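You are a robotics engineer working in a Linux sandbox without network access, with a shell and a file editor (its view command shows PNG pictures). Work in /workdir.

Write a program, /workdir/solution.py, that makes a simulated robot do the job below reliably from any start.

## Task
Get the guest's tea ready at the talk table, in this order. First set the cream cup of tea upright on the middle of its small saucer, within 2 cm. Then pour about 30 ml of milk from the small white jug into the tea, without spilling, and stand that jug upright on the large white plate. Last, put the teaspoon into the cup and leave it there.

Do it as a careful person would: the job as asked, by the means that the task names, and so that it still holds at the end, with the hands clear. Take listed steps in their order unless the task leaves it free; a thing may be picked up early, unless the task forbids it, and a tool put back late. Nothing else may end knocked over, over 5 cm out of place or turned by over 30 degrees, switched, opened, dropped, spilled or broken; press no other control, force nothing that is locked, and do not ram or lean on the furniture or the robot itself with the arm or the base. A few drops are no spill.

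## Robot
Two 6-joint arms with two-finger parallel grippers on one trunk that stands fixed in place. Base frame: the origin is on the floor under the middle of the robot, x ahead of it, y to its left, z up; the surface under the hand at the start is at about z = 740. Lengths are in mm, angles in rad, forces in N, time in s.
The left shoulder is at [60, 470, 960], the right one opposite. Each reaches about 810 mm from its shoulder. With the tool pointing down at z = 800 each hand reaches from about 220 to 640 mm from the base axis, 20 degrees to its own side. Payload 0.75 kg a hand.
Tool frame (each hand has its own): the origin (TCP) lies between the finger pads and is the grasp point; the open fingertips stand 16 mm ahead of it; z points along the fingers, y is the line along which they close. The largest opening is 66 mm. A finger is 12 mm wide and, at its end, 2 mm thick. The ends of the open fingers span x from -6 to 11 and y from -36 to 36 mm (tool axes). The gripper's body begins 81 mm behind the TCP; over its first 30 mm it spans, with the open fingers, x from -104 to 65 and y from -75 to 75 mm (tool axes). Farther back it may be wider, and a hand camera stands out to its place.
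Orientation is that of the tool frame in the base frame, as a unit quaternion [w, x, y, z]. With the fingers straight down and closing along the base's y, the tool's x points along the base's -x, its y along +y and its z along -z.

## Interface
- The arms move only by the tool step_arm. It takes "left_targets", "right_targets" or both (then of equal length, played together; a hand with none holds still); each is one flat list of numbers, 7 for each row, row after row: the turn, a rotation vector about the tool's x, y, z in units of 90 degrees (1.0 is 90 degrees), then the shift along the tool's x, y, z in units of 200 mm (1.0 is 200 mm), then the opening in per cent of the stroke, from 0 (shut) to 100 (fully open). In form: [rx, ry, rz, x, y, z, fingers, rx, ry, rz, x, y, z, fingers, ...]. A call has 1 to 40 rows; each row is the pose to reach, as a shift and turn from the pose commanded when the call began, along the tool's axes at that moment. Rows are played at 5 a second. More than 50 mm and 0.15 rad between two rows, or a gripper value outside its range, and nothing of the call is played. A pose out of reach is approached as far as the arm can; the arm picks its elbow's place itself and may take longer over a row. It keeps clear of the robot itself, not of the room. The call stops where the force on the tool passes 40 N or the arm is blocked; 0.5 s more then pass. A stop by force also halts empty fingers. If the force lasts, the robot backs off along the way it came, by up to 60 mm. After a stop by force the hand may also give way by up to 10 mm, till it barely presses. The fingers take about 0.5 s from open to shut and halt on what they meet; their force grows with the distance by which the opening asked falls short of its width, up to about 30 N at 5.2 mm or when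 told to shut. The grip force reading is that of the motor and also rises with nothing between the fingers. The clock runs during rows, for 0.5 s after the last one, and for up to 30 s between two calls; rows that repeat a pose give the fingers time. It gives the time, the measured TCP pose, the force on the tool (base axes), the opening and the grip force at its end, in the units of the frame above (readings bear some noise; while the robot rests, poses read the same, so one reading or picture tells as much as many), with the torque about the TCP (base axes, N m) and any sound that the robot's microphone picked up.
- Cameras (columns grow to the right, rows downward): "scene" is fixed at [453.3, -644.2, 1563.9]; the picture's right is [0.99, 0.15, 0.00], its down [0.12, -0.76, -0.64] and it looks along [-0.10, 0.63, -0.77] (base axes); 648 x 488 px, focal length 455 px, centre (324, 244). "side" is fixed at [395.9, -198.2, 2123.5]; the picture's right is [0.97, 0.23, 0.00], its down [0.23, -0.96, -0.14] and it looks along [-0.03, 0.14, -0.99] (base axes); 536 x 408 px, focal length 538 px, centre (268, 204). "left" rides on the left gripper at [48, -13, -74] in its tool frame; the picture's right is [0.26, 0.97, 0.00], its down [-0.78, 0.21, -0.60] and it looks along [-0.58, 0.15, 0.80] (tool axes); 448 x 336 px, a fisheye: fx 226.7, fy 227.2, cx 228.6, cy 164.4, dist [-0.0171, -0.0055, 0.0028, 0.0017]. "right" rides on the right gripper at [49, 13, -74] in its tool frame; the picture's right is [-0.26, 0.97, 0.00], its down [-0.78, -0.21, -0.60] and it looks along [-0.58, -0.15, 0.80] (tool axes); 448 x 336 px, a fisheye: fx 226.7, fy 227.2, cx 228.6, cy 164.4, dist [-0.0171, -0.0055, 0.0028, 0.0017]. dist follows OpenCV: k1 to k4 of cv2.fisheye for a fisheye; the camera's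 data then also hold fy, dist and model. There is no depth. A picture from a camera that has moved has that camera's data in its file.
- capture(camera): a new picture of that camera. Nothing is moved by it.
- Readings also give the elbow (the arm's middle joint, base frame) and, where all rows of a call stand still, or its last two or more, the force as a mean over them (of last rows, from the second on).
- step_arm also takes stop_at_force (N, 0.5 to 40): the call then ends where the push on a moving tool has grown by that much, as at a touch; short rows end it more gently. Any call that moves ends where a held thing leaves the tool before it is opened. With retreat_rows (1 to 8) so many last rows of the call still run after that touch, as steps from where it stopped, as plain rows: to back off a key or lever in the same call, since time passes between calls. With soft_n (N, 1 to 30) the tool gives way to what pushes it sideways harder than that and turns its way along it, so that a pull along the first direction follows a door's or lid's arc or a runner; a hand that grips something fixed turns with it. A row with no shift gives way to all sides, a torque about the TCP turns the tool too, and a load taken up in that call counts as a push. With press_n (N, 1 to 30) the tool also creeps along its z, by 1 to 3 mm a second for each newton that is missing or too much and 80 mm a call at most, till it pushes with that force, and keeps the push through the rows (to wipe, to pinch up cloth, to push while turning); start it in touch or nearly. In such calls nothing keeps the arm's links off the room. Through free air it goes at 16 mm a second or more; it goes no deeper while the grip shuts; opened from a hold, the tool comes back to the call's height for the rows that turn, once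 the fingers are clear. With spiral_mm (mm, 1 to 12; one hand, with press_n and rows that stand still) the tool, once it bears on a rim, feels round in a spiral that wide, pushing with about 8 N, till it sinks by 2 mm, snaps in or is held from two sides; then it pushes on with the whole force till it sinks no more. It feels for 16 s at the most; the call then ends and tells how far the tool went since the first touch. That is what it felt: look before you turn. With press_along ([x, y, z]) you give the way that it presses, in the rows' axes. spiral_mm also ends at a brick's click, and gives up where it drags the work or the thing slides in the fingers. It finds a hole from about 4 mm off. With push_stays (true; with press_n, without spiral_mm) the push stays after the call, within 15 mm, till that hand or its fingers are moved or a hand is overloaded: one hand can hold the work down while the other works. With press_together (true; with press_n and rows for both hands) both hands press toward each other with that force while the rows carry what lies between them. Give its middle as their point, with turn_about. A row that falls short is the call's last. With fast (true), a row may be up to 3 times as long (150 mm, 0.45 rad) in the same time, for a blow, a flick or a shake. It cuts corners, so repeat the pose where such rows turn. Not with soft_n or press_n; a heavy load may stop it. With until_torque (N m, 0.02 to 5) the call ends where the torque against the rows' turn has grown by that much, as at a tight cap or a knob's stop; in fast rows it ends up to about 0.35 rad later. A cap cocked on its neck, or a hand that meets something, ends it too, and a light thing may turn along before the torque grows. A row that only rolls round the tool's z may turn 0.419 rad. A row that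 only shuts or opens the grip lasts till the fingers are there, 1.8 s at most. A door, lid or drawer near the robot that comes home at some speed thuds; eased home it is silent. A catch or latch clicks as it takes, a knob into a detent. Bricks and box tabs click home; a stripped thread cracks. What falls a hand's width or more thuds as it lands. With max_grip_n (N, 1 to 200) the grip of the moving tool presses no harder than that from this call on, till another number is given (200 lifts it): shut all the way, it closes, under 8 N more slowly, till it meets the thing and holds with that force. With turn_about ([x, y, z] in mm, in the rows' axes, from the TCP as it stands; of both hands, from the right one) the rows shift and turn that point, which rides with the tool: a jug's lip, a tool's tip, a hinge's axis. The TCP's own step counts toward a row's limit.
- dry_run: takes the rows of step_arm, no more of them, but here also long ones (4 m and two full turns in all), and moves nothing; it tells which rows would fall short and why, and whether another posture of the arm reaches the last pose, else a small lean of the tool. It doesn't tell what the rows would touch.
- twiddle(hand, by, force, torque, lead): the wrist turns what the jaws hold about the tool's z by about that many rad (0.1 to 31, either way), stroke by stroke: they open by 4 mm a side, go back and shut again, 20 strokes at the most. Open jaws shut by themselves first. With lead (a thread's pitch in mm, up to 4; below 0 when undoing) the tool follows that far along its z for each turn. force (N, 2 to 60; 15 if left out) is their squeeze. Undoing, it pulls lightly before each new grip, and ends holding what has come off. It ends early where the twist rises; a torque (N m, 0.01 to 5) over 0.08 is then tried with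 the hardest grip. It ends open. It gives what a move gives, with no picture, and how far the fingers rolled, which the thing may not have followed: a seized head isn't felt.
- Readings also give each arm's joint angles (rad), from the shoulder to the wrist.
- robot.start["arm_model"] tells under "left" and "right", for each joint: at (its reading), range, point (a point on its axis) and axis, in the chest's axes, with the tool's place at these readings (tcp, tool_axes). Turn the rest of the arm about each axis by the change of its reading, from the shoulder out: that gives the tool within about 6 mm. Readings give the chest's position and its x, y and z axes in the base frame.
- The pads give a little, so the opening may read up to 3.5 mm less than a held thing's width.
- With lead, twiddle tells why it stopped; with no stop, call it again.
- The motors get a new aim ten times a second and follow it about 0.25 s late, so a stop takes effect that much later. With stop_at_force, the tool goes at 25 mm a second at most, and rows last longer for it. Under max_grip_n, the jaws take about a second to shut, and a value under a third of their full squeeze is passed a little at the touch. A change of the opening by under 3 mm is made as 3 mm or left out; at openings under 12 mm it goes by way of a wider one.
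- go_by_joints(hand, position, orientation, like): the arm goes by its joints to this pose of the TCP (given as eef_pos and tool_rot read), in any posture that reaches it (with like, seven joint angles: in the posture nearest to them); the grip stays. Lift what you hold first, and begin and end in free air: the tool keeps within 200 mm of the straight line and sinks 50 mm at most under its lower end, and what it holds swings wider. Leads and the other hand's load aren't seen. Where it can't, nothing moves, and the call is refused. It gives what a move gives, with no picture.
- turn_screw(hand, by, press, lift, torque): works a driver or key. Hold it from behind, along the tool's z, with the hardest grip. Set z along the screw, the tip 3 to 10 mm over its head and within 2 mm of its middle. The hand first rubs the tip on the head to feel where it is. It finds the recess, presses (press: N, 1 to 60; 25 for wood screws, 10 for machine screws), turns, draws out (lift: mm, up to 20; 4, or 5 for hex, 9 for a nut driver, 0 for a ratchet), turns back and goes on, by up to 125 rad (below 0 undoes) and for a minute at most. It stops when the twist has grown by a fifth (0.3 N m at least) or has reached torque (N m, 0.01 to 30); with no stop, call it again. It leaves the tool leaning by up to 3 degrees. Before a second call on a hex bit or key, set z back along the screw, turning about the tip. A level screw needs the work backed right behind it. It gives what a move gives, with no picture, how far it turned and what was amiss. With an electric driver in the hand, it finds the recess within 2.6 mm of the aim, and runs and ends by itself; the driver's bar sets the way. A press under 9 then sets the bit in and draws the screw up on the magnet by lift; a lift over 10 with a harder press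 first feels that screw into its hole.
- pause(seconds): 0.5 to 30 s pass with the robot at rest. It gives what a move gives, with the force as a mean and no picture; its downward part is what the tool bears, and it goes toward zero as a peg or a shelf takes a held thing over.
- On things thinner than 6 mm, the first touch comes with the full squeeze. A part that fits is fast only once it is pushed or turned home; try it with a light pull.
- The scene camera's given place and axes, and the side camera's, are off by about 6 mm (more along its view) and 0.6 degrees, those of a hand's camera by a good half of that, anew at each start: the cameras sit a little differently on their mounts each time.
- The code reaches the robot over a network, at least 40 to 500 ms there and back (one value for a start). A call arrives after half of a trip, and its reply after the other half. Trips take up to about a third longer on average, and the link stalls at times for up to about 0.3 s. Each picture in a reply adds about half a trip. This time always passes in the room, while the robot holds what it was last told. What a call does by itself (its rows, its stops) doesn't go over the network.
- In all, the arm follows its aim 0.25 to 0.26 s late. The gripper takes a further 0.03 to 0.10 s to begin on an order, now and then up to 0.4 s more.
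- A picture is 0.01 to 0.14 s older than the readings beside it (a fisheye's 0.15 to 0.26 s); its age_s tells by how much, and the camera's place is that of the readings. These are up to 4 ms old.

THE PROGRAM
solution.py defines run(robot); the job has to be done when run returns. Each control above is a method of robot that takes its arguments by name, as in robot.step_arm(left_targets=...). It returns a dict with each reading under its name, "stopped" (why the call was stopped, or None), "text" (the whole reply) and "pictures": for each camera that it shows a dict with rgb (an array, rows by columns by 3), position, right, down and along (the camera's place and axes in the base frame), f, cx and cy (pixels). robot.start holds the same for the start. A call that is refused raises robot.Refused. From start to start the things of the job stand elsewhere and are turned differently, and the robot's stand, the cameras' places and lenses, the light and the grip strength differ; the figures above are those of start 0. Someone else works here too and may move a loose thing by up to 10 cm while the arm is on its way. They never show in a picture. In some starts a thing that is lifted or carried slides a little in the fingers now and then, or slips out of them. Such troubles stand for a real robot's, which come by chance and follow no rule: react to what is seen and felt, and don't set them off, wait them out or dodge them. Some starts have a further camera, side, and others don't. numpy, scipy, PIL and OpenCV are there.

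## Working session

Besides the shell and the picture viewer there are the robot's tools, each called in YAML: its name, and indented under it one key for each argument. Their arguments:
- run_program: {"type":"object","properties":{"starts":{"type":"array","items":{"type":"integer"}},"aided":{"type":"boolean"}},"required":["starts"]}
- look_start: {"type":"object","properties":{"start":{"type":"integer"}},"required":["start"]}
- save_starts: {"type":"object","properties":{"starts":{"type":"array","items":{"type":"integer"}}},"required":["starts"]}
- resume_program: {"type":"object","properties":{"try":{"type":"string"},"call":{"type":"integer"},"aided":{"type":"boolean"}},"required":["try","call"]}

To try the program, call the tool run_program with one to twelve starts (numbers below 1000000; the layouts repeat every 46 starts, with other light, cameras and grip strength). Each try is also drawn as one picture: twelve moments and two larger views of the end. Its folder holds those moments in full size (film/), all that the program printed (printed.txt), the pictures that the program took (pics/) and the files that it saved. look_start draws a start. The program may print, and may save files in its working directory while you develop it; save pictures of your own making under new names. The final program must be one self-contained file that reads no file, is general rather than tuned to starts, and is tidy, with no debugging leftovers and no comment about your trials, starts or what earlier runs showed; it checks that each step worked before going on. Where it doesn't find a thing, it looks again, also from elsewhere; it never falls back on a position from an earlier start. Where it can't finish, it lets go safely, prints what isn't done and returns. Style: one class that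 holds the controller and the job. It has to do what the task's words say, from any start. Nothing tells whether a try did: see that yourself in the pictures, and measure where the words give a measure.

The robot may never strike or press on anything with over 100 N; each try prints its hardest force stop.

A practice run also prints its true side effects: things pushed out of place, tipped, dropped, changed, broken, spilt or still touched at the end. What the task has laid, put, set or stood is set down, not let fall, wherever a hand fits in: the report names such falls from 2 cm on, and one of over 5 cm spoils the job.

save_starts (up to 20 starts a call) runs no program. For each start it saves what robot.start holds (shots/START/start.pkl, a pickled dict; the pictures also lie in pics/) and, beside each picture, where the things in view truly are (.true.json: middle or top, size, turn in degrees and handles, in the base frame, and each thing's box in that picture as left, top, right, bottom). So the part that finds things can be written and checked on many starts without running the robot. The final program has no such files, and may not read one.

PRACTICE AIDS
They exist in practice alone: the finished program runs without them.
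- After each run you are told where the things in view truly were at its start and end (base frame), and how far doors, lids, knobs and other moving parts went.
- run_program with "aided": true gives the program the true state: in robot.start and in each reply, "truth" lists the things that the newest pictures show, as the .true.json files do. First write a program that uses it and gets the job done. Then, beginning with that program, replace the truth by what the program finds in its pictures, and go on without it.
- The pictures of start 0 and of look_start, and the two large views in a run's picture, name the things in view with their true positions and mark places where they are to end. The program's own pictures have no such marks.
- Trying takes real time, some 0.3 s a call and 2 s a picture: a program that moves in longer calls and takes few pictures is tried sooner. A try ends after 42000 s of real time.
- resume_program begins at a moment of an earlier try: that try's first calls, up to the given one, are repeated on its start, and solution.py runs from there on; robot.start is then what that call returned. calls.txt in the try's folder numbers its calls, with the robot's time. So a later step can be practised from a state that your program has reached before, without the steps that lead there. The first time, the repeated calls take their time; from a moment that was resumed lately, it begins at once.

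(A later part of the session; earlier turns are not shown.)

```bash
cd /workdir && cat src/a_geom.py src/d_arm.py src/d_grips.py
```

```text
"""Tea service: cup on its saucer, 30 ml of milk, jug on the plate, spoon in the cup.

Outlines of the things are matched to the edges in each picture. One filter estimates from
these matches where the things are and how far the cameras and the arms are off their readings.
Lengths are in mm and angles in rad. A pose is a 4 x 4 matrix; most helpers also take stacks.
"""
from contextlib import contextmanager, suppress
from itertools import islice, pairwise, product
from types import SimpleNamespace as Record

import cv2
import numpy as np
from scipy.interpolate import CubicSpline, PchipInterpolator
from scipy.spatial import cKDTree
from scipy.spatial.transform import Rotation

DEG = np.pi / 180
UP = np.array([0.0, 0.0, 1.0])
TABLE = 740.0


# ---------------------------------------------------------------- poses

def norm(v):
    return np.linalg.norm(v, axis=-1)


def unit(v):
    return v / (norm(v)[..., None] + 1e-12)


def rot(v):
    return cv2.Rodrigues(np.asarray(v, float))[0]


def rot_about(axis, angle):
    i, j = (axis + 1) % 3, (axis + 2) % 3
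    R = np.zeros(np.shape(angle) + (3, 3))
    R[..., axis, axis] = 1
    R[..., i, i] = R[..., j, j] = np.cos(angle)
    R[..., j, i], R[..., i, j] = np.sin(angle), -np.sin(angle)
    return R


def rot_x(angle):
    return rot_about(0, angle)


def rot_y(angle):
    return rot_about(1, angle)


def rot_z(angle):
    return rot_about(2, angle)


def rot_vector(R):
    return Rotation.from_matrix(R).as_rotvec()


def transposed(R):
    return np.swapaxes(R, -1, -2)


def pose(R=np.eye(3), p=(0, 0, 0)):
    T = np.zeros(np.broadcast_shapes(R.shape[:-2], np.shape(p)[:-1]) + (4, 4))
    T[..., :3, :3], T[..., :3, 3], T[..., 3, 3] = R, p, 1
    return T


def inverse(T):
    R = transposed(T[..., :3, :3])
    return pose(R, -(R @ T[..., :3, 3:])[..., 0])


def apply(T, points):
    points = np.asarray(points, float)
    shift = T[..., :3, 3] if points.ndim == 1 else T[..., None, :3, 3]
    return points @ transposed(T[..., :3, :3]) + shift


def shifted(T, by):
    return pose(T[..., :3, :3], T[..., :3, 3] + by)


def nudged(T, twist):
    """T turned about its own origin and shifted, both in the axes it is given in."""
    return pose(rot(twist[:3]) @ T[:3, :3], T[:3, 3] + twist[3:])


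def twist_between(A, B):
    return np.r_[rot_vector(B[:3, :3] @ A[:3, :3].T), B[:3, 3] - A[:3, 3]]


def heading(v):
    return np.arctan2(v[..., 1], v[..., 0])


def level(a):
    return np.stack([np.cos(a), np.sin(a), 0 * a], -1)


def wrap(a):
    return (a + np.pi) % (2 * np.pi) - np.pi


def tilt_of(T):
    return np.arccos(np.clip(T[..., 2, 2], -1, 1))


def pointing(azimuth, pitch):
    """Tool axes with level jaws, the fingers heading to azimuth and pitch below level."""
    return rot_z(azimuth) @ rot_y(pitch + np.pi / 2)


def grid(*axes):
    return [axis.ravel() for axis in np.meshgrid(*axes, indexing="ij")]


def eased(count):
    return (1 - np.cos(np.linspace(0, np.pi, count + 1))) / 2


# ---------------------------------------------------------------- the arms

HANDS = {"left": -1.0, "right": 1.0}
UPPER_ARM = np.array([60.0, 0.0, 300.0])
FOREARM, WRIST_TO_TCP = 300.0, 199.8
JOINTS_LOW = np.array([-1.5, -1.0, 0.78, -2.6, 0.25, -2.85])
JOINTS_HIGH = np.array([2.2, 1.12, 2.7, 2.6, 2.08, 2.85])
MOMENT_EASY, MOMENT_HIGH = 11.9, 12.85


def other_than(hand):
    return "left" if hand == "right" else "right"


def shoulder(hand):
    return np.array([60.0, -470.0 * HANDS[hand], 960.0])


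def parked(hand):
    """Out of the other arm's way and of the fixed cameras' view of the table."""
    return pose(pointing(-20 * DEG * HANDS[hand], 90 * DEG), [255, -560 * HANDS[hand], 1030])


def arm_frames(hand, q):
    """The tool's pose, and each joint's axis and a point on it."""
    side = HANDS[hand]
    upper = rot_z(side * q[..., 0]) @ rot_y(q[..., 1])
    fore = upper @ rot_y(q[..., 2] - np.pi / 2) @ rot_x(side * q[..., 3])
    tool = fore @ rot_y(q[..., 4]) @ rot_x(side * q[..., 5]) @ rot_y(np.pi / 2)
    elbow = shoulder(hand) + upper @ UPPER_ARM
    wrist = elbow + FOREARM * fore[..., 0]
    base = shoulder(hand) + 0 * elbow
    axes = [side * UP + 0 * elbow, upper[..., 1], upper[..., 1],
            side * fore[..., 0], fore[..., 1], side * tool[..., 2]]
    return (pose(tool, wrist + WRIST_TO_TCP * tool[..., 2]), np.stack(axes, -2),
            np.stack([base, base, elbow, wrist, wrist, wrist], -2))


def tool_pose(hand, q):
    return arm_frames(hand, q)[0]


def solve_arm(hand, T):
    """Joint angles for the tool's pose with the wrist bent down; NaN where out of reach."""
    side, upper = HANDS[hand], norm(UPPER_ARM)
    wrist = T[..., :3, 3] - WRIST_TO_TCP * T[..., :3, 2] - shoulder(hand)
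    waist, far = heading(wrist), norm(wrist)
    rise = np.arcsin(wrist[..., 2] / far)
    far = np.where(far < upper + FOREARM, far, np.nan)
    lift = np.arccos((upper ** 2 + far ** 2 - FOREARM ** 2) / (2 * upper * far)) + rise
    dip = np.arccos((FOREARM ** 2 + far ** 2 - upper ** 2) / (2 * FOREARM * far)) - rise
    lean = np.arctan2(UPPER_ARM[2], UPPER_ARM[0]) - lift
    M = transposed(rot_z(waist) @ rot_y(dip)) @ T[..., :3, :3] @ rot_y(-np.pi / 2)
    return np.stack([side * waist, lean, dip - lean + np.pi / 2,
                     side * np.arctan2(M[..., 1, 0], -M[..., 2, 0]),
                     np.arccos(np.clip(M[..., 0, 0], -1, 1)),
                     side * np.arctan2(M[..., 0, 1], M[..., 0, 2])], -1)


def shoulder_moment(q, load):
    """What the arm's own weight and a load in kg put on the shoulder, in N m."""
    lean, dip = q[..., 1], q[..., 1] + q[..., 2] - np.pi / 2
    elbow = UPPER_ARM[0] * np.cos(lean) + UPPER_ARM[2] * np.sin(lean)
    wrist = elbow + FOREARM * np.cos(dip)
    ahead = np.cos(dip) * np.cos(q[..., 4]) - np.sin(dip) * np.sin(q[..., 4]) * np.cos(q[..., 3])
    return 9.81e-3 * (0.9 * (elbow + 1.5 * wrist + 80 * ahead) + load * (wrist + WRIST_TO_TCP * ahead))


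def joint_margin(q, load=0.0):
    """Room to the nearest joint limit or to the most that the shoulder can lift, in rad."""
    room = np.minimum(q - JOINTS_LOW, JOINTS_HIGH - q) * [1, 1, 0.6, 1, 1, 1]
    strength = 0.25 * (MOMENT_HIGH - shoulder_moment(q, load))
    return np.nan_to_num(np.minimum(room.min(-1), strength), nan=-9)


def path_margin(q, load=0.0):
    """The least joint margin along each path; negative where the wrist would flip."""
    jump = np.nan_to_num(np.abs(np.diff(q, axis=-2))).max((-1, -2), initial=0)
    return np.where(jump < 0.7, joint_margin(q, load).min(-1), -9)


def joint_lags(q, load):
    """How far weight and friction leave each joint off its command, turning back and forward."""
    moment = shoulder_moment(q, load)
    return DEG * np.array([[0.18, 0.2 + 0.26 * moment, 0.7, 0.15, 0.3, 0.15],
                           [-0.17, 0.04 * moment, -0.2, -0.23, -0.15, -0.3]])


def lag_shares(way):
    """Weights of the two lags for joints that last turned this way, from -1 to 1."""
    return np.array([1 - way, 1 + way]) / 2


def stretched(q, load):
    """Whether friction would read as a collision if shoulder and elbow turned opposite ways."""
    return q[..., 2] < 0.97 + 0.4 * load


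def resampled(path, run, along):
    return np.stack([np.interp(along, run, q) for q in path.T], 1)


def stairs(hand, path, load):
    """The path in legs; a stretched arm rises by one of shoulder and elbow, then sinks by the other."""
    step, far = np.diff(path, axis=0), stretched(path, load)
    opposed = (step[:, 1] * step[:, 2] < 0) & (far[:-1] | far[1:])
    legs, done = [], 0
    for first, last in np.flatnonzero(np.diff(np.r_[0, opposed, 0])).reshape(-1, 2):
        rise = (np.abs(path[last] - path[first])[1:3] * [2 * FOREARM, FOREARM]).min()
        if rise > 3:
            q = resampled(path, range(len(path)), np.linspace(first, last, 2 * int(rise / 25) + 3))
            tops = q[1::2].copy()
            tops[:, 1:3] = np.minimum(q[:-1:2], q[2::2])[:, 1:3]
            T, _, points = arm_frames(hand, q[1::2])
            q[1::2] = solve_arm(hand, shifted(T, (arm_frames(hand, tops)[2] - points)[:, -1]))
            legs += [path[done:first + 1], *np.stack([q[:-1], q[1:]], 1)]
            done = last
    return [leg for leg in [*legs, path[done:]] if len(leg) > 1]


def slab(sections, spacing):
    """Points on a body given by rectangles: rows of z, x from, x to, y from, y to."""
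    sections = np.array(sections, float)
    spans = np.ptp(sections[:, 0]), np.ptp(sections[:, 1:3]), np.ptp(sections[:, 3:])
    w, u, v = grid(*[np.linspace(0, 1, int(span / spacing) + 2) for span in spans])
    z = sections[0, 0] + w * spans[0]
    x0, x1, y0, y1 = [np.interp(z, sections[:, 0], column) for column in sections[:, 1:].T]
    on_face = (w % 1 == 0) | (u % 1 == 0) | (v % 1 == 0)
    return np.c_[x0 + u * (x1 - x0), y0 + v * (y1 - y0), z][on_face]


def finger_parts(width, spacing):
    """Convex parts of both fingers, in the tool's frame."""
    sections = [[-81, -26, 18, 7, 26], [-56, -27, 19, 7, 26], [-47, -25, 27, 6.5, 26],
                [-36, -21, 20, 5, 23], [-8, -11, 13, 2.5, 13], [17, -2, 8, 0, 2.3]]
    parts = [slab(sections[i:j], spacing) + [0, width / 2, 0] for i, j in ((0, 4), (3, 6))]
    return parts + [part * [1, -1, 1] for part in parts]


def finger_shape(width):
    """The finger edges that a hand's own camera sees against the room."""
    outer = CubicSpline([0, 0.5, 1], [[8, 2.2, 16.9], [12.9, 13.1, -8], [17.5, 22.2, -30]])
    edges = [outer(np.linspace(1, 0.05, 38)), np.linspace([7.1, 0, 16.9], [-0.8, 0, 16.9], 10),
             np.linspace([-2.1, 0.1, 15.8], [-25.9, 6.7, -50], 59)]
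    return thing([0, 1], [0, 0], [band((edge + [0, width / 2, 0]) * [1, side, 1], 0, (side,), (1,))
                                  for side in (1, -1) for edge in edges])


HAND_PARTS = [slab([[-111, -30, 30, -75, 75], [-81, -30, 30, -75, 75]], 25),
              slab([[-115, -104, 0, -40, 40], [-78, -104, 0, -40, 40]], 25),
              slab([[-125, 20, 68, -35, 35], [-68, 30, 68, -35, 35]], 25),
              slab([[-225, -35, 35, -35, 35], [-111, -45, 45, -45, 45]], 35)]
LINK = slab([[0, -35, 35, -35, 35], [300, -35, 35, -35, 35]], 40)


def arm_parts(hand, q):
    """Convex parts of the arm behind the fingers, in the base frame."""
    T, axes, points = arm_frames(hand, q)
    parts = [apply(T, part) for part in HAND_PARTS]
    for joint in (1, 2):
        along = unit(points[..., joint + 1, :] - points[..., joint, :])
        R = np.stack([np.cross(axes[..., joint, :], along), axes[..., joint, :], along], -1)
        parts.append(apply(pose(R, points[..., joint, :]), LINK))
    return parts


def stride(hand, path):
    """Length of each step of a joint path, a rad of turn counting as 300 mm."""
    T = tool_pose(hand, path)
    turn = norm(rot_vector(transposed(T[:-1, :3, :3]) @ T[1:, :3, :3]))
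    joint = np.abs(np.diff(path, axis=0)).max(1)
    return np.maximum(norm(np.diff(T[:, :3, 3], axis=0)), 300 * np.maximum(turn, joint))


def blend(A, B, count=12):
    """Poses along the straight way from A to B."""
    twist = twist_between(A, B)
    return np.array([nudged(A, share * twist) for share in np.linspace(0, 1, count)])


def rising(hand, q, by):
    """The joint path straight up, or up and toward the shoulder where the arm is too short."""
    T = tool_pose(hand, q)
    inward = level(heading(shoulder(hand) - T[:3, 3]))
    for back in (0, 0.3, 0.8):
        path = solve_arm(hand, blend(T, shifted(T, by * (UP + back * inward)), 6))
        if joint_margin(path).min() >= min(0, joint_margin(q)) - 0.05:
            return path
    return q[None]


def gap_to_room(points):
    """Distance from the table, the robot's own platform and whatever stands at the ends."""
    x, y, z = np.moveaxis(points, -1, 0)
    platform = np.maximum(x - 182, z - 836)
    ends = np.maximum(np.maximum(450 - np.abs(y), 400 - x), z - 990)
    return np.minimum(z - TABLE, np.minimum(platform, ends))


# ---------------------------------------------------------------- grasps and goals
# Grasps are tool poses in a thing's frame; all are entered and left from straight above.
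# A goal is a table of a carried thing's poses, options by steps, set at another thing's place.

PAD = np.array([3.0, 0.0, 17.0])
LIFT, HOVER = 30.0, 65.0
TWIST_HIGH, SWING_HIGH = 0.33, 17 * DEG
DRY_TILT = 35 * DEG
POUR_TILTS = np.arange(0, 71, 5) * DEG


def lifted(T, heights):
    return shifted(T, np.multiply.outer(heights, UP))


def pinches(turns, tips, sags, costs, **hold):
    """Grasps with the fingertips at tips, as made and as they are once the thing hangs."""
    hanging = Rotation.from_rotvec(sags).as_matrix() @ turns
    return Record(poses=pose(turns, tips - turns @ PAD), hanging=pose(hanging, tips - hanging @ PAD),
                  costs=costs, **hold)


def wall_pinches(radius, rim, sectors, leans, **hold):
    """One finger inside the vessel and one outside; the more they lean, the less deep.

    Leans below zero are kept small, as they bring the fingers' broad edge down on the rim.
    """
    around, way, lean = grid(np.r_[sectors, -sectors] * DEG, [-np.pi / 2, np.pi / 2], leans * DEG)
    depth = np.interp(lean, [20 * DEG, 45 * DEG], [23, 14]) + np.minimum(lean, 0) / (10 * DEG)
    tips = (radius * level(around) + np.outer(rim - depth, UP)
            + level(around + way) * (depth * np.tan(lean) / 2)[:, None])
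    return pinches(pointing(around + way, np.pi / 2 - lean), tips,
                   4.5 * DEG * level(around + np.pi / 2), 0.5 * (lean - 15 * DEG) ** 2,
                   widths=(2.0, 10.0), brink=rim - 9, **hold)


def stem_pinches():
    """Across the spoon's handle, with the fingertips just clear of the table."""
    way, lean, roll = grid([0, np.pi], np.arange(-40, 41, 10) * DEG, np.array([-10, 0, 10]) * DEG)
    tips = np.c_[-28 + 0 * lean, 0 * lean, 0.8 + 5 * np.abs(np.sin(lean)) + 5 * np.abs(roll)]
    return pinches(rot_x(roll) @ pointing(way, np.pi / 2 - lean), tips, 0 * tips,
                   0.5 * lean ** 2 + 2 * np.abs(roll), widths=(1.5, 9.5), opening=24, mass=0.02)


def all_round(steps):
    return pose(rot_z(np.arange(24) * 15 * DEG))[:, None] @ steps


def goal_at(on, steps, touching=(), watched=False):
    return Record(on=on, steps=steps, touching=touching, watched=watched)


def standing_on(dish, hover, seat):
    return goal_at(dish, all_round(lifted(pose(), [hover, seat])), [dish])


def pouring():
    """The jug from upright beside the cup through POUR_TILTS, its lip coming in over the rim."""
    tilts, out, up = np.array([[0, 12, 24, 36, 48, 60, 72], [86, 62, 38, 20, 13, 12, 12],
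                               [50, 52, 52, 46, 36, 24, 15]])
    lip = PchipInterpolator(tilts * DEG, np.c_[out, 0 * out, CUP_RIM[1] + up])(POUR_TILTS)
    steps = pose(rot_y(-POUR_TILTS), lip - rot_y(-POUR_TILTS) @ LIP)
    belly, share = apply(steps, [0, 0, 32]), np.clip(2 - POUR_TILTS / DRY_TILT * 2, 0, 1)
    swung = [shifted(steps, apply(pose(rot_z(swing * share)), belly[:, None])[:, 0] - belly)
             for swing in np.array([0, -45, 45, -90, 90]) * DEG]
    return goal_at("cup", np.concatenate([all_round(steps) for steps in swung]), watched=True)


def dipping():
    """The spoon above the cup, and with its tip just off the bottom."""
    tips = np.array([[16, 0, CUP_RIM[1] + 18], [16, 0, 10]])
    steps = [all_round(pose(R, tips - R @ SPOON_TIP)) for R in rot_y(np.array([58, 66, 74]) * DEG)]
    return goal_at("cup", np.concatenate(steps), ["cup", "saucer"])


def reach_of(hand, steps, grasps, load):
    """Least joint margin along the steps, for each grasp and each option.

    There is none where a tilted thing's weight would twist it round between the pads.
    """
    def margin(tool):
        twist = load * np.abs((np.cross(steps[..., :3, 2], UP) * tool[..., :3, 1]).sum(-1)).max(-1)
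        return np.where(twist < TWIST_HIGH, path_margin(solve_arm(hand, tool), load), -9)

    return np.reshape([margin(steps @ grasp) for grasp in grasps], (len(grasps), len(steps)))


def strain_risk(q, load):
    return 120 * max(shoulder_moment(q, load).max() - MOMENT_EASY, 0) ** 2


def safest(options, count):
    """The least risky of so many options; the longer the search, the more risk ends it."""
    best = None
    for tried, option in enumerate(islice(options, count)):
        if option and (not best or option.risk < best.risk):
            best = option
        if best and best.risk <= 6 * tried + 2:
            break
    return best


def pour_tilt(jug):
    return np.arctan2(jug[2, 0], jug[2, 2])


GRASPS = dict(cup=wall_pinches(41.5, CUP_RIM[1], np.r_[40:180:10], np.r_[-30:41:10, 45],
                               opening=32, mass=0.35),
              jug=wall_pinches(28.5, LIP[2], np.r_[40:61:10, 80:111:10], np.r_[-20:31:10, 35, 40],
                               opening=30, mass=0.37),
              spoon=stem_pinches())
SEATS = dict(cup=standing_on("saucer", 31, 5.0), jug=standing_on("plate", 35, 5.5))
POURING, DIPPING, ON_TABLE = pouring(), dipping(), standing_on(None, LIFT, 0)
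```

```bash
cd /workdir && cat src/f_motion.py src/g_plan.py
```

```text
    # ------------------------------------------------------------ moving

    def cloud(self, hand, path):
        """Points on the arm, its fingers and its load at each posture."""
        front = [apply(self.value[name], skin(self.shapes[name])) for name in self.held_by(hand)]
        front += finger_parts(6 if front else self.width(hand), 14)
        parts = arm_parts(hand, path) + [apply(tool_pose(hand, path), np.vstack(front))]
        return np.concatenate(parts, -2)

    def clearance(self, hand, path, width=None, touching=()):
        """Least gap around the arm and its load at each posture.

        The load, or else the fingers, may meet the things named in touching, and the table.
        """
        T, held = tool_pose(hand, path), self.held_by(hand)
        parts = [np.concatenate(arm_parts(hand, path), -2),
                 apply(T, np.vstack(finger_parts(width or self.width(hand), 14)))]
        parts += [apply(T @ self.value[name], skin(self.shapes[name])) for name in held]
        gap = gap_to_room(np.concatenate(parts[:1] if touching else parts, -2)).min(-1)
        for name in set(self.known()) - set(held):
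            points = np.concatenate(parts[:-1] if name in touching else parts, -2)
            place, wary = self.where(name), 12 if name == "glass" else 0
            near = norm(points - place[:3, 3]).min(-1) < 220
            gap[near] = np.minimum(gap[near],
                                   gap_to(self.shapes[name], place, points[near]).min(-1) - wary)
        return gap

    def send(self, hand, commands):
        """Play the commanded poses."""
        arm = self.arms[hand]
        for part in np.split(commands, range(40, len(commands), 40)):
            steps = inverse(arm.command) @ part
            rows = np.c_[rot_vector(steps[:, :3, :3]) / (90 * DEG), steps[:, :3, 3] / 200,
                         np.full(len(steps), arm.grip)]
            before = self.read_joints(hand)
            self.views.clear()
            try:
                self.reading = self.robot.step_arm(**{f"{hand}_targets": rows.ravel().tolist()})
            except self.robot.Refused as refusal:
                raise Hitch(f"the {hand} arm refused a move: {refusal}") from refusal
            self.fade_play(hand, self.read_joints(hand) - before)
            arm.command = part[-1]
            if self.reading["stopped"]:
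                arm.command = self.read_pose(hand)
                raise Hitch(f"the {hand} arm stopped: {self.reading['stopped']}")

    def drive(self, hand, postures, learn=True):
        """Run through true postures, five a second, leading each joint by its known lag."""
        arm, at = self.arms[hand], self.read_joints(hand)
        commands, moved = [solve_arm(hand, arm.command)], np.zeros(6, bool)
        for goal in postures - self.joint_error(hand):
            step = goal - at
            moves = np.abs(step) > 0.0012
            arm.way = np.where(moves, np.sign(step), arm.way)
            at, moved = np.where(moves, goal, at), moved | moves
            if stretched(goal, arm.load) and arm.way[1] * arm.way[2] < 0:
                idle = 1 if 2 * abs(step[1]) < abs(step[2]) else 2
                arm.way[idle], moved[idle] = -0.5 * np.sign(arm.way[idle]), True
            shares = lag_shares(arm.way)
            lag = (shares * (joint_lags(goal, arm.load) + arm.lag)).sum(0)
            command = np.where(moved, goal - lag, commands[-1])
            count = int(stride(hand, np.array([commands[-1], command]))[0] / 40) + 1
            commands += list(np.linspace(commands[-1], command, count + 1)[1:])
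        self.send(hand, tool_pose(hand, np.array(commands[1:] + 3 * commands[-1:])))
        if learn:
            missed = (shares == 1) * moved * (self.read_joints(hand) - goal)
            arm.lag = np.clip(arm.lag + 0.8 * missed, -1.2 * DEG, 1.2 * DEG)

    def settle(self, hand, T, within):
        """Take out the remaining error, sparing joints that would have to turn back."""
        weight = spread(1 / DEG ** 2, 1)
        for _ in range(4):
            here, axes, points = arm_frames(hand, self.joints(hand))
            miss = twist_between(here, T) * weight
            if norm(miss) < within:
                break
            effect = (np.c_[axes, np.cross(axes, here[:3, 3] - points)] * weight).T
            options = []
            for used in np.stack(grid(*[[0, 1]] * 6), 1):
                part = effect * used
                step = np.linalg.solve(part.T @ part + 400 * np.eye(6), part.T @ miss)
                scatter = np.where(step * self.arms[hand].way < 0, REVERSAL_SCATTER, 0.25) * used
                options.append((norm(miss - effect @ step) ** 2 + scatter @ scatter, step))
            step = min(options, key=lambda option: option[0])[1]
            if not step.any():
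                break
            for leg in stairs(hand, self.joints(hand) + [0 * step, step], self.arms[hand].load):
                self.drive(hand, leg[1:])

    def relax(self, hand):
        """Command no more than bears the arm's weight, so that it does not creep on at rest."""
        arm, q = self.arms[hand], self.read_joints(hand)
        arm.way = BALANCED
        command = q - (lag_shares(arm.way) * joint_lags(q, arm.load)).sum(0)
        self.send(hand, tool_pose(hand, np.linspace(solve_arm(hand, arm.command), command, 3)[1:]))

    def follow(self, hand, path, pace=35, within=3.0):
        """Follow a joint path at up to pace mm a row; within None ends it against something."""
        load = self.arms[hand].load
        if path_margin(path, load) < min(-0.07, joint_margin(self.joints(hand), load) - 0.02):
            raise Hitch(f"the way is out of the {hand} arm's reach")
        for leg in stairs(hand, path, load):
            run = np.r_[0, np.cumsum(stride(hand, leg) + 1e-6)]
            rows = int(1.57 * run[-1] / pace) + 2
            calls = rows // 34 + 1
            for call in range(calls):
                along = (call + eased(-(-rows // calls))[1:]) * run[-1] / calls
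                self.drive(hand, resampled(leg, run, along), learn=within is not None)
        if within is not None:
            self.settle(hand, tool_pose(hand, path[-1]), within)
            if self.held_by(hand):
                self.relax(hand)

    def straight(self, hand, T, **options):
        self.follow(hand, solve_arm(hand, blend(self.where(hand), T)), **options)

    def route(self, hand, goal):
        """A joint path to the goal posture whose gap to everything widens away from both ends."""
        def gaps(path):
            apart = other.query(self.cloud(hand, path)[:, ::2], distance_upper_bound=80)[0]
            return np.minimum(self.clearance(hand, path), apart.min(1) - 25)

        def exits(q):
            """Clear ways out of a posture: up, or first round and away from the other arm."""
            for swing, rise in zip(*grid([0, 0.3], [0, 50, 100, 160, 230])):
                turned = q - swing * np.eye(6)[0]
                path = np.vstack([np.linspace(q, turned, 6 if swing else 0), rising(hand, turned, rise)])
                gap = gaps(path)
                if gap.min() >= min(12, gap[0] - 2):
                    yield Record(path=path, gap=gap, length=rise + 500 * swing)

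        other = cKDTree(self.cloud(other_than(hand), self.joints(other_than(hand))))
        best, least = None, np.inf
        for out, back in sorted(product(exits(self.joints(hand)), exits(goal)),
                                key=lambda ends: ends[0].length + ends[1].length):
            middle = np.linspace(out.path[-1], back.path[-1], 30)
            path = np.vstack([out.path, middle, back.path[::-1]])
            gap = np.r_[out.gap, gaps(middle), back.gap[::-1]]
            run = np.r_[0, np.cumsum(norm(np.diff(tool_pose(hand, path)[:, :3, 3], axis=0)))]
            wanted = np.minimum(gap[0] + 0.4 * run, gap[-1] + 0.4 * (run[-1] - run)) - 3
            short = np.maximum(np.minimum(wanted, 40) - gap, 0).max()
            if short < least and gap.min() >= min(12, gap[0] - 2, gap[-1] - 2):
                best, least = path, short - 2
            if least < 0:
                break
        return best

    def travel(self, hand, T, **options):
        path = self.route(hand, solve_arm(hand, T))
        if path is None:
            raise Hitch(f"the {hand} arm has no free way")
        self.follow(hand, path, **options)

    def carry_route(self, name, start, goal):
        """A clear joint path for a held thing from pose to pose; its risk grows with its height."""
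        hand, grasp, load = self.holder(name), inverse(self.value[name]), GRASPS[name].mass
        ends = solve_arm(hand, np.array([start, goal]) @ grasp)
        needed = min(12, self.clearance(hand, ends, 12).min() - 2)
        easy, share = min(0.04, joint_margin(ends, load).min()) - 0.02, np.linspace(0, 1, 31)
        hump = np.minimum(1, 6 * np.minimum(share, 1 - share))[:, None]
        bow = np.outer(np.sin(np.pi * share), level(heading((goal - start)[:3, 3]) + np.pi / 2))
        detours = sorted(zip(*grid([0, 8, 20, 55, 95, 135], [0, -40, 40, -90, 90, -150, 150])),
                         key=lambda detour: 5 * detour[0] + abs(detour[1]))
        turn = heading((goal @ inverse(start))[:3, 0])
        for spin in (turn, turn - np.copysign(2 * np.pi, turn)):
            direct = blend(start, pose(rot_z(-spin) @ goal[:3, :3], goal[:3, 3]), len(share))
            direct[:, :3, :3] = rot_z(spin * share) @ direct[:, :3, :3]
            for rise, aside in detours:
                places = shifted(direct, rise * hump * UP + aside * bow)
                path = solve_arm(hand, places @ grasp)
                if (places[:, 0, 3].min() > min(CLEAR_AREA[0][0], start[0, 3], goal[0, 3]) - 5
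                        and joint_margin(path, load).min() >= easy
                        and np.abs(np.diff(path, axis=0)).max() < 0.5
                        and self.clearance(hand, path, 12).min() >= needed):
                    return Record(path=path, risk=max(rise - 20, 0))
        return None

    def set_grip(self, hand, width):
        arm = self.arms[hand]
        arm.grip = float(np.clip(width / 0.66, 0, 100))
        self.send(hand, np.array([arm.command] * 3))

    def withdraw(self, hand):
        """Draw the empty fingers up from whatever they are at, and open them."""
        if self.width(hand) < 55:
            self.follow(hand, rising(hand, self.joints(hand), 55), pace=9, within=10)
            self.set_grip(hand, 66)

    def park(self, hand):
        self.withdraw(hand)
        if norm(twist_between(self.where(hand), parked(hand))) > 60:
            self.travel(hand, parked(hand), within=25)

    # ------------------------------------------------------------ planning

    def ranked(self, costs):
        """Indices by rising cost; after each setback, other options get a chance."""
        return np.argsort(costs + self.random.uniform(0, 0.01 + 0.06 * self.setbacks, len(costs)))

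    def viewpoints(self, hand, target, distances, elevation, others, marks):
        """Postures that show the target past the other arm's postures, the best first.

        Of the marks, given from the target with x along the view, most must be in sight.
        """
        mount = self.value[f"{hand} camera"]
        azimuth, dip, roll, far = grid(np.arange(36) * 10 * DEG,
                                       elevation + np.array([-22, -18, -13, -7, 0, 8, 16]) * DEG,
                                       np.arange(8) * 45 * DEG, distances)
        sight, ray = pointing(azimuth, dip) @ rot_z(roll), unit(mount[:3, 2] + UP)
        R = sight @ rot(unit(np.cross(ray, UP)) * np.arccos(ray[2]))
        eyes = target - far[:, None] * sight[:, :, 2]
        q = solve_arm(hand, pose(R, eyes - R @ mount[:3, 3]))
        cost = (far / 60 + 4 * np.abs(dip - elevation) + 0.3 * np.abs(np.sin(roll))
                + 0.2 * np.abs(np.nan_to_num(q) - self.joints(hand)).sum(1) + stretched(q, 0.1))
        order = np.argsort(cost)
        obstacles = cKDTree(self.cloud(other_than(hand), others).reshape(-1, 3))
        for i in order[joint_margin(q[order]) > 0.02]:
            rays = np.linspace(apply(pose(rot_z(azimuth[i]), target), marks), eyes[i], 21)
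            aside = obstacles.query(rays, distance_upper_bound=30)[0]
            shown = (aside > np.clip(0.09 * norm(rays - rays[0]), 8, 25)).all(0).mean()
            if shown > 0.6 and self.clearance(hand, q[[i]])[0] > 20:
                apart = obstacles.query(self.cloud(hand, q[i]), distance_upper_bound=70)[0].min()
                if apart > 38:
                    yield Record(posture=q[i], risk=max(far[i] - 250, 0) / 3
                                 + 40 * max(0.85 - shown, 0) + max(60 - apart, 0) / 2)

    def tea_viewpoints(self, watcher, pour):
        far_wall = TEA_RADIUS * level(np.linspace(-36, 36, 9) * DEG) + (TEA_LEVEL - 76) * UP
        found = self.viewpoints(watcher, self.where("cup")[:3, 3] + 80 * UP,
                                [170, 205, 250, 300, 360, 430], 43 * DEG,
                                pour[POUR_TILTS > DRY_TILT - DEG], far_wall)
        return sorted(islice(found, 12), key=lambda viewpoint: viewpoint.risk)

    def go_to_any(self, hand, viewpoints):
        for viewpoint in islice(viewpoints, 12):
            path = self.route(hand, viewpoint.posture)
            if path is not None:
                self.follow(hand, path, within=12)
                return True
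        return False

    def vantage(self, hand, target, elevation):
        return self.go_to_any(hand, self.viewpoints(hand, target, [260, 320, 400, 480], elevation,
                                                    self.joints(other_than(hand)), [0 * UP]))

    def steps_of(self, goal, hand=None):
        """The goal's options in place.

        A pour leaves the watching hand room, spares a far arm and clears the cup's handle.
        """
        target = self.where(goal.on)
        place = target[:3, 3]
        if not goal.watched:
            return shifted(goal.steps, place)
        side = heading(goal.steps[:, -1, :3, 3]) - heading(shoulder(other_than(hand)) - place)
        steps, home = goal.steps[np.abs(wrap(side)) > 15 * DEG], (shoulder(hand) - place) * [1, 1, 0]
        across = steps[..., :3, 1]
        nearer = np.interp(norm(home), [630, 680], [0, 14]) * (across @ unit(home))
        off_handle = np.abs(wrap(heading(steps[..., :3, 3]) - heading(target[:3, 0])))
        higher = np.interp(off_handle, [22 * DEG, 42 * DEG], [12, 0])
        return lifted(shifted(steps, place + across * nearer[..., None]), higher)

    def way_to(self, name, start, goal, margin=-0.04, gap=2):
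        """The easiest of the goal's options for a held thing: the path there, and its steps."""
        def way(i):
            views = self.tea_viewpoints(other_than(hand), q[i]) if goal.watched else [Record(risk=0)]
            route = views and self.carry_route(name, start, steps[i, 0])
            return route and Record(path=route.path, steps=steps[i], goal=goal, risk=route.risk
                                    + views[0].risk + strain_risk(np.vstack([route.path, q[i]]), load))

        hand, grasp, load = self.holder(name), inverse(self.value[name]), GRASPS[name].mass
        steps = self.steps_of(goal, hand)
        q, ease = solve_arm(hand, steps @ grasp), reach_of(hand, steps, [grasp], load)[0]
        effort = np.abs(np.nan_to_num(q[:, 0] - solve_arm(hand, start @ grasp))).sum(1)
        return safest((way(i) for i in self.ranked(0.04 * effort - np.minimum(ease, 0.3))
                       if ease[i] > margin
                       and self.clearance(hand, q[i], 12, goal.touching).min() > gap), 6)

    def plan(self, name, *goals):
        """A hand and a grasp that take the standing thing through each goal in turn."""
        def tried(plan):
            with self.supposing(name, inverse(plan.hanging), plan.hand):
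                start, plan.risk = descent[1], 0
                for goal in goals:
                    way = self.way_to(name, start, goal, spare, 7 - self.dead_ends)
                    if not way:
                        return None
                    start, plan.risk = way.steps[0], plan.risk + way.risk
            return plan

        family, descent = GRASPS[name], lifted(self.where(name), [HOVER, LIFT, 0])
        plans, costs, spare = [], [], 0.04 - 0.02 * self.dead_ends
        for hand in HANDS:
            ease = reach_of(hand, descent[None], family.poses, family.mass)[:, 0]
            for goal in goals:
                reach = reach_of(hand, self.steps_of(goal, hand), family.hanging[ease > 0], family.mass)
                ease[ease > 0] = np.minimum(ease[ease > 0], reach.max(1) - spare)
            for i in np.flatnonzero(ease > 0):
                plans.append(Record(hand=hand, grasp=family.poses[i], hanging=family.hanging[i]))
                costs.append(family.costs[i] - min(ease[i], 0.3))
        return safest((tried(plan) for plan in map(plans.__getitem__, self.ranked(costs))
                       if self.clearance(plan.hand, solve_arm(plan.hand, descent @ plan.grasp),
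                                         family.opening, [name]).min() > 8), 30)

    def bare_table(self, name):
        """The goal of standing the thing anywhere on the free middle of the table."""
        gaps = np.min([gap_to(self.shapes[other], self.where(other), FREE_SPOTS + 15 * UP)
                       for other in self.known() if other != name], 0)
        spots = FREE_SPOTS[gaps > min(norm(skin(self.shapes[name])[:, :2]).max() + 15, gaps.max() - 1)]
        return goal_at(None, np.concatenate([shifted(ON_TABLE.steps, spot) for spot in spots]),
                       ON_TABLE.touching)

    def relay(self, name, goal):
        """The way, or else the plan, to a stop on the table from where a new grasp reaches the goal."""
        def ease(hand, steps):
            """How easily one grasp serves both each stop and these steps."""
            able = reach_of(hand, steps, family.hanging, family.mass).max(1, keepdims=True)
            return np.minimum(reach_of(hand, stops, family.poses[able[:, 0] > 0], family.mass),
                              able[able[:, 0] > 0]).max(0, initial=-1)

        def tried(i):
            stop = goal_at(None, stops[[i]], ON_TABLE.touching)
            with self.supposing(name, stops[i, -1]):
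                onward = self.plan(name, goal)
            there = onward and (self.way_to(name, here, stop) if holder else self.plan(name, stop))
            if there:
                there.risk += onward.risk
            return there

        family, holder, here = GRASPS[name], self.holder(name), self.where(name)
        stops = self.bare_table(name).steps
        arriving = ([reach_of(holder, stops, [inverse(self.value[name])], family.mass)[0]]
                    if holder else [ease(hand, here[None, None]) for hand in HANDS])
        leaving = [ease(hand, self.steps_of(goal, hand)) for hand in HANDS]
        both = np.minimum(np.minimum(np.max(arriving, 0), np.max(leaving, 0)), 0.25)
        order = self.ranked(norm(stops[:, -1, :3, 3] - here[:3, 3]) / 5000 - both)
        return safest(map(tried, order[both[order] > 0][::3]), 12)

    def or_relay(self, name, goal, direct):
        """The direct way or plan, unless one by way of a stop is clearly safer."""
        if not direct or direct.risk > RELAY_RISK:
            relay = self.relay(name, goal)
            if relay and (not direct or relay.risk + RELAY_RISK < direct.risk):
                return relay
        if not direct:
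            self.dead_ends = min(self.dead_ends + 1, 3)
            raise Hitch(f"no hand can take the {name} to the {goal.on}")
        return direct
```

```bash
cd /workdir && cat src/h_job.py src/e_find.py
```

```text
    # ------------------------------------------------------------ taking and setting down

    def gripping(self, name):
        low, high = GRASPS[name].widths
        return low <= self.width(self.holder(name)) <= high

    def firm(self, name):
        """Whether a held vessel has neither swung far in the fingers nor slid to their tips."""
        grip, taken = self.value[name], self.arms[self.holder(name)].taken
        return name not in HANDLED or (tilt_of(inverse(taken) @ grip) < SWING_HIGH
                                       and apply(inverse(grip), PAD)[2] < GRASPS[name].brink)

    def check_hold(self, name, *witnesses):
        """Look at a held thing, so that its place in the fingers is known again."""
        witnesses = witnesses if name in HANDLED else ()
        views = [self.look(camera) for camera in (self.holder(name), *witnesses)]
        if not self.gripping(name):
            raise Hitch(f"the {name} left the fingers")
        if any(view.match.get(name, 1) < FOUND for view in views[1:]):
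            self.track_held(name, views)

    def pick(self, name, plan):
        hand, planned = plan.hand, self.where(name)

        def above(height):
            return lifted(self.where(name), height) @ plan.grasp

        self.park(other_than(hand))
        self.travel(hand, above(HOVER), within=6)
        for height, pace in ((LIFT, 10), (0, 6)):
            if not self.confirm(name, hand, *self.fixed) or self.moved(name, planned) > NEAR:
                raise Hitch(f"the {name} is not where it was seen")
            if height:
                self.set_grip(hand, GRASPS[name].opening)
            self.straight(hand, above(height), pace=pace, within=1.5)
        self.look(hand)
        self.settle(hand, above(0), 2.0)
        self.set_grip(hand, 0)
        self.arms[hand].taken = inverse(self.where(hand)) @ self.where(name)
        self.assume(name, self.arms[hand].taken, spread(1, 1), hand)
        if not self.gripping(name):
            raise Hitch(f"the fingers missed the {name}")
        self.arms[hand].load = GRASPS[name].mass
        self.straight(hand, lifted(self.where(hand), LIFT), pace=6, within=6)
        self.check_hold(name, *self.fixed)

    def move_held(self, name, place, **options):
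        self.straight(self.holder(name), place @ inverse(self.value[name]), **options)

    def carry(self, name, way):
        """Follow the way leg by leg; False where the thing shifts in the fingers before the last."""
        hand, grip = self.holder(name), self.value[name]
        run = np.r_[0, np.cumsum(stride(hand, way.path) + 1e-6)]
        for leg in pairwise(np.linspace(0, run[-1], int(run[-1] / 190) + 2)):
            if leg[0] and (not self.firm(name) or norm((self.value[name] - grip)[:3, 3]) > 10):
                return False
            self.follow(hand, resampled(way.path, run, np.linspace(*leg, 16)), pace=14, within=12)
            self.check_hold(name, *self.fixed)
        return True

    def let_go(self, name, place, deviation):
        """Open the fingers and draw them back from a thing that now rests near place."""
        hand = self.holder(name)
        self.assume(name, place, deviation)
        self.arms[hand].load = 0.0
        self.set_grip(hand, GRASPS[name].opening)
        self.withdraw(hand)

    def upright(self, name, z):
        T = self.where(name)
        return pose(rot_z(heading(T[:3, 0])), [*T[:2, 3], z])

    def set_down(self, name, place):
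        hand = self.holder(name)
        self.move_held(name, lifted(place, 8), pace=6, within=2.5)
        self.check_hold(name)
        for depth in (1.5, 4, 7):
            self.move_held(name, lifted(place, -depth), pace=4, within=None)
            self.check_hold(name)
            if self.where(name)[2, 3] < place[2, 3] + 2.5:
                break
        self.let_go(name, self.upright(name, place[2, 3]), spread([1, 1, 5], [4, 4, 1]))
        self.look(hand)
        self.park(hand)

    def put_aside(self, name):
        """Stand a held thing on the table right below, or else on the nearest free patch."""
        here, below = self.where(name), self.upright(name, TABLE)
        far, azimuth = grid([20, 40, 65, 90, 120, 160, 210], np.arange(12) * 30 * DEG)
        around = shifted(below, far[:, None] * level(azimuth))
        clear = (np.clip(around[:, :2, 3], *CLEAR_AREA) == around[:, :2, 3]).all(1)
        for place in [below, *around[clear]]:
            steps = lifted(place, [np.clip(here[2, 3] - TABLE, 8, LIFT), 0])
            way = self.way_to(name, here, goal_at(None, steps[None], ON_TABLE.touching))
            if way:
                if place is not below:
                    self.follow(self.holder(name), way.path, pace=10, within=12)
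                return self.set_down(name, place)
        raise Hitch(f"there is no room to put the {name} down")

    def bring(self, name, goal, *later):
        """Get the thing to the goal's first step, if need be by way of stops on the table."""
        self.seek(goal.on)
        for _ in range(16):
            if self.holder(name) and not self.firm(name):
                self.put_aside(name)
            if not self.holder(name):
                self.seek(goal.on)
                self.seek(name)
                plans = [self.plan(name, goal, *later), later and self.plan(name, goal)]
                self.pick(name, self.or_relay(name, goal, safest(plans, 2)))
                continue
            self.look_around()
            aim = self.where(goal.on)[:3, 3]
            way = self.or_relay(name, goal, self.way_to(name, self.where(name), goal))
            if not self.carry(name, way):
                continue
            if way.goal is not goal:
                self.set_down(name, way.steps[-1])
                continue
            self.seek(goal.on, self.holder(name))
            shift = self.where(goal.on)[:3, 3] - aim
            if norm(shift) < NEAR:
                return shifted(way.steps, shift)
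        raise Hitch(f"the {name} did not get to the {goal.on}")

    # ------------------------------------------------------------ the job

    def seated(self, name):
        seat = self.steps_of(SEATS[name])[0, -1]
        return not self.holder(name) and norm((self.where(name) - seat)[:3, 3]) < 12

    def seat(self, name):
        """Stand the cup on the middle of the saucer, or the jug on the plate."""
        goal = SEATS[name]
        if name not in self.value or goal.on not in self.value or not self.seated(name):
            self.set_down(name, self.bring(name, goal)[-1])
        self.seek(name)
        self.seek(goal.on)
        if not self.seated(name):
            raise Hitch(f"the {name} is off its {goal.on}")

    def tea_level(self, view, eye):
        """Height of the tea where it meets the far wall, seen from eye in the cup's frame."""
        z = np.arange((self.tea_before or TEA_LEVEL - 2) - 3.5, 62, 0.1)
        around = heading(-eye[:3, 3]) + np.linspace(-54, 54, 55) * DEG
        wall = (TEA_RADIUS * level(around) + z[:, None, None] * UP).reshape(-1, 3)
        uv, to_jug = project(view.picture, eye, wall), inverse(self.where("jug")) @ self.where("cup")
        seen = (in_sight(view, uv) & through_mouth(wall, eye[:3, 3], 4.5)
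                & ~behind(self.shapes["jug"], apply(to_jug, wall), apply(to_jug, eye[:3, 3]), 8))
        colours = sample(blur(view.rgb, 0.5), uv.reshape(len(z), -1, 2))
        colours = np.ma.array(colours, mask=np.repeat(~seen, 3))
        steps = colours[16:] - colours[:-16]
        change = norm(np.ma.median(steps, 1).filled(0)) * (steps[..., 0].count(1) > 10)
        z, peak = z[8:-8], change.argmax()
        if change[peak] < 7:
            raise Hitch("the tea's level cannot be seen")
        weight = np.maximum(change - 0.6 * change[peak], 0) * (np.abs(z - z[peak]) < 2.5)
        return weight @ z / weight.sum()

    def tilt_jug(self, steps, end, pace):
        """Tilt the jug along the pouring steps, from where it truly is."""
        hand, jug = self.holder("jug"), self.where("jug")
        share = np.clip(np.linspace(pour_tilt(jug), end, 12), 0, POUR_TILTS[-1]) / POUR_TILTS[1]
        index = np.minimum(share.astype(int), len(steps) - 2)
        poses = [nudged(steps[i], part * twist_between(steps[i], steps[i + 1]))
                 for i, part in zip(index, share - index)]
        astray = twist_between(poses[0], jug)
        poses = [nudged(T, left * astray) for T, left in zip(poses, np.linspace(1, 0, len(poses)))]
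        self.follow(hand, solve_arm(hand, poses @ inverse(self.value["jug"])), pace=pace, within=9)

    def check_jug(self):
        self.check_hold("jug")
        if not self.firm("jug"):
            raise Hitch("the jug slid in the fingers")

    def pour_watched(self, steps, watcher):
        """Pour in doses; after each, the other hand's camera reads the level of the tea at rest."""
        def measure():
            view = self.look(watcher, after=1.5)
            if view.match.get("cup", 0) < HELD_MATCH:
                raise Hitch("the cup is not to be seen")
            drift = inverse(stated_pose(first.picture)) @ stated_pose(view.picture)
            height = self.tea_level(view, seen_from @ drift)
            self.tea_before = self.tea_before or height
            self.poured = (height - self.tea_before) * ML_PER_MM

        first = self.look(watcher, after=1.5)
        seen_from = inverse(self.where("cup")) @ self.where(f"{watcher} camera")
        self.shapes["cup"] = cup_shape()
        self.deepest -= 2 * DEG
        measure()
        while self.poured < MILK - 3 and self.deepest < POUR_TILTS[-1]:
            self.deepest += np.clip((MILK - self.poured) / ML_PER_RAD, 0.4 * DEG, 4.5 * DEG)
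            self.tilt_jug(steps, self.deepest, 7)
            self.robot.pause(seconds=2)
            self.tilt_jug(steps, self.deepest - 7 * DEG, 7)
            self.check_jug()
            measure()

    def pour_milk(self):
        steps = self.bring("jug", POURING, SEATS["jug"])
        hand, watcher = self.holder("jug"), other_than(self.holder("jug"))
        self.check_jug()
        try:
            self.tilt_jug(steps, DRY_TILT, 12)
            self.check_jug()
            pour = np.nan_to_num(solve_arm(hand, steps @ inverse(self.value["jug"])))
            if not self.go_to_any(watcher, self.tea_viewpoints(watcher, pour)):
                raise Hitch("no camera can watch the tea")
            self.pour_watched(steps, watcher)
        finally:
            if self.gripping("jug"):
                if pour_tilt(self.where("jug")) > DRY_TILT + 4 * DEG:
                    self.tilt_jug(steps, DRY_TILT, 12)
                self.park(watcher)
                self.tilt_jug(steps, 0, 14)
        self.check_hold("jug")
        if self.poured < MILK - 6:
            raise Unfinished(f"only {self.poured:.0f} ml of milk went into the tea")

    def add_spoon(self):
        steps = self.bring("spoon", DIPPING)
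        hand = self.holder("spoon")
        self.move_held("spoon", steps[0], pace=7, within=3)
        self.move_held("spoon", steps[-1], pace=7, within=None)
        if not self.gripping("spoon"):
            raise Hitch("the spoon left the fingers")
        leaning = rot_z(heading(steps[-1, :3, 0])) @ rot_y(52 * DEG)
        tip = apply(steps[-1], SPOON_TIP) + 6 * level(heading(steps[-1, :3, 0])) - 3 * UP
        self.let_go("spoon", pose(leaning, tip - leaning @ SPOON_TIP), spread([20, 20, 20], 8))
        seen = any(self.look(camera).match.get("spoon", 0) > MATCH for camera in (hand, *self.fixed))
        self.park(hand)
        if not seen:
            self.forget("spoon")
            raise Hitch("the spoon is not to be seen in the cup")

    def check_seats(self):
        self.look_around()
        for name, goal in SEATS.items():
            if not self.seated(name):
                raise Unfinished(f"the {name} is no longer on its {goal.on}")

    def recover(self):
        """Open a hand that has lost its thing, lift one that has not, and park the free hands."""
        for hand in HANDS:
            for name in self.held_by(hand):
                if not self.gripping(name):
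                    self.let_go(name, self.upright(name, TABLE + 2), spread([3, 3, 12], [12, 12, 3]))
                elif self.clearance(hand, self.joints(hand)[None])[0] < 15:
                    self.follow(hand, rising(hand, self.joints(hand), 20), pace=6, within=10)
            if not self.held_by(hand):
                self.park(hand)

    def attempt(self, step):
        self.dead_ends = 0
        for self.setbacks in range(7):
            try:
                if self.setbacks:
                    self.recover()
                return step()
            except Hitch as hitch:
                reason = hitch
        raise Unfinished(reason)

    def let_go_safely(self):
        self.recover()
        for name in [name for hand in HANDS for name in self.held_by(hand)]:
            self.put_aside(name)

    def run(self):
        steps = {"set the cup on its saucer": lambda: self.seat("cup"),
                 "pour 30 ml of milk into the tea": self.pour_milk,
                 "stand the jug on the plate": lambda: self.seat("jug"),
                 "put the spoon into the cup": self.add_spoon,
                 "leave all in its place": self.check_seats}
        try:
            self.attempt(self.survey)
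            for words, step in list(steps.items()):
                self.attempt(step)
                del steps[words]
        except Unfinished as reason:
            with suppress(Unfinished):
                self.attempt(self.let_go_safely)
            print(f"Not done, as {reason}: {'; '.join(steps)}.")

    # ------------------------------------------------------------ finding

    def moved(self, name, place):
        """How far the thing is from place, a rad of turn counting as 40 mm where it shows."""
        twist = twist_between(place, self.where(name))
        return norm(np.r_[twist[3:5], 40 * twist[2] * self.shapes[name].turns])

    def aim_handle(self, views, name):
        """Turn the cup or jug to where the views show its handle, if that is clearly elsewhere."""
        place, turns = self.where(name), np.arange(-180, 180, 3) * DEG
        spot, yaws = place[:2, 3], heading(place[:3, 0]) + turns
        proof = sum(self.scan(view, name, spot, spot + 1, 2, yaws, place[2, 3])[1][:, 0]
                    for view in views)
        if proof.max() > proof[np.abs(turns) < 10 * DEG].max() + 0.035 / len(views) ** 2:
            self.value[name] = place @ pose(rot_z(turns[proof.argmax()]))
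            self.doubt(name, spread([0, 0, 5], 0))

    def find_in(self, views, name, region, z=TABLE):
        """Search the region, and take a place that fits clearly better than the estimate."""
        def score(place, handicap):
            with self.supposing(name, place):
                matches = [self.fit(view, [name]).get(name, 0.0) for view in views]
                return 0.7 * max(matches) + 0.3 * sum(matches) - handicap, matches, self.belief()

        def trial(place):
            handicap = 0.03 + 0.1 * sum(norm(place[:2, 3] - spot) < 25 for spot in self.empty[name])
            if before is not None and norm((place - before)[:2, 3]) > NEAR:
                handicap += 0.1
            elif before is not None and name in HANDLED:
                place = pose(before[:3, :3], place[:3, 3])
            return score(place, handicap)

        before = self.value.get(name)
        stayed = 0.0 if before is None else score(None, 0)[0]
        results = [trial(place) for view in views
                   for match, place in self.candidates(view, name, *region, z)
                   if match > 0.25 and (before is None or self.moved(name, place) > 4)]
        results = [result for result in results if result[0] > stayed and max(result[1]) > FOUND]
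        if results:
            _, matches, belief = max(results, key=lambda result: result[0])
            self.believe(belief)
            for view, match in zip(views, matches):
                view.match[name] = match
        if name in HANDLED and name in self.value and len(views) > 1:
            self.aim_handle(views, name)
        return bool(results)

    def confirm(self, name, *cameras):
        """Whether a camera shows the thing in its place. A new place takes a second camera."""
        for camera in cameras:
            view, place = self.look(camera), self.where(name)
            if self.shown(view, name, place) > SHOWN:
                if view.match.get(name, 0) < SURE:
                    self.find_in([view], name, (place[:2, 3] - 125, place[:2, 3] + 125), place[2, 3])
                if view.match.get(name, 0) > MATCH:
                    if name in HANDLED:
                        self.aim_handle([view], name)
                    if self.moved(name, place) < NEAR:
                        return True
        return False

    def look_around(self):
        """Catch up with whatever has been moved on the table."""
        for name in self.known():
            if name != "glass" and not self.holder(name):
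                self.confirm(name, *self.fixed)

    def forget(self, name):
        self.empty[name].append(self.value.pop(name)[:2, 3])

    def seek(self, name, *cameras):
        """Make sure of where a thing stands, if need be with a free hand's camera."""
        if name not in self.value:
            self.find_in([self.look(camera) for camera in self.fixed], name, WORK_AREA)
        elif self.confirm(name, *cameras, *self.fixed):
            return
        free = [hand for hand in HANDS if not self.held_by(hand)]
        for turn, lookout in enumerate([*LOOKOUTS, *LOOKOUTS]):
            place = self.where(name) if name in self.value else pose(p=lookout)
            hands = sorted(free, key=lambda hand: norm(place[:3, 3] - shoulder(hand)))
            elevation = (45, 65, 55)[turn % 3] * DEG
            hand = next((hand for hand in hands if self.vantage(hand, place[:3, 3], elevation)), None)
            if not hand:
                continue
            seen = name in self.value and self.confirm(name, hand)
            if not seen and name in self.value and self.moved(name, place) < NEAR:
                self.forget(name)
            if name not in self.value:
                self.find_in([self.look(camera) for camera in (hand, *self.fixed)], name, WORK_AREA)
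            self.park(hand)
            if seen:
                return
        raise Unfinished(f"the {name} was not found")

    def survey(self):
        """Find the things in the first pictures, then look again with the arms out of the way."""
        pictures = self.robot.start["pictures"]
        for hand in HANDS:
            self.fit(make_view(hand, pictures[hand]), ["fingers"])
        views = [self.view_of(camera, pictures[camera]) for camera in [*self.fixed, *HANDS]]
        for name in ("plate", "cup", "saucer", "jug"):
            self.find_in(views[:1], name, WORK_AREA)
        for view in views:
            self.fit(view, self.known())
        for name in ("glass", "spoon", "plate", "cup", "saucer", "jug"):
            self.find_in(views, name, WORK_AREA)
        for hand in HANDS:
            self.park(hand)
        for name in self.shapes:
            if self.look(self.fixed[0]).match.get(name, 0) < FOUND:
                self.find_in([self.look(camera) for camera in self.fixed], name, WORK_AREA)
        for name in self.shapes:
            if name not in self.value and name != "glass":
                self.seek(name)
```

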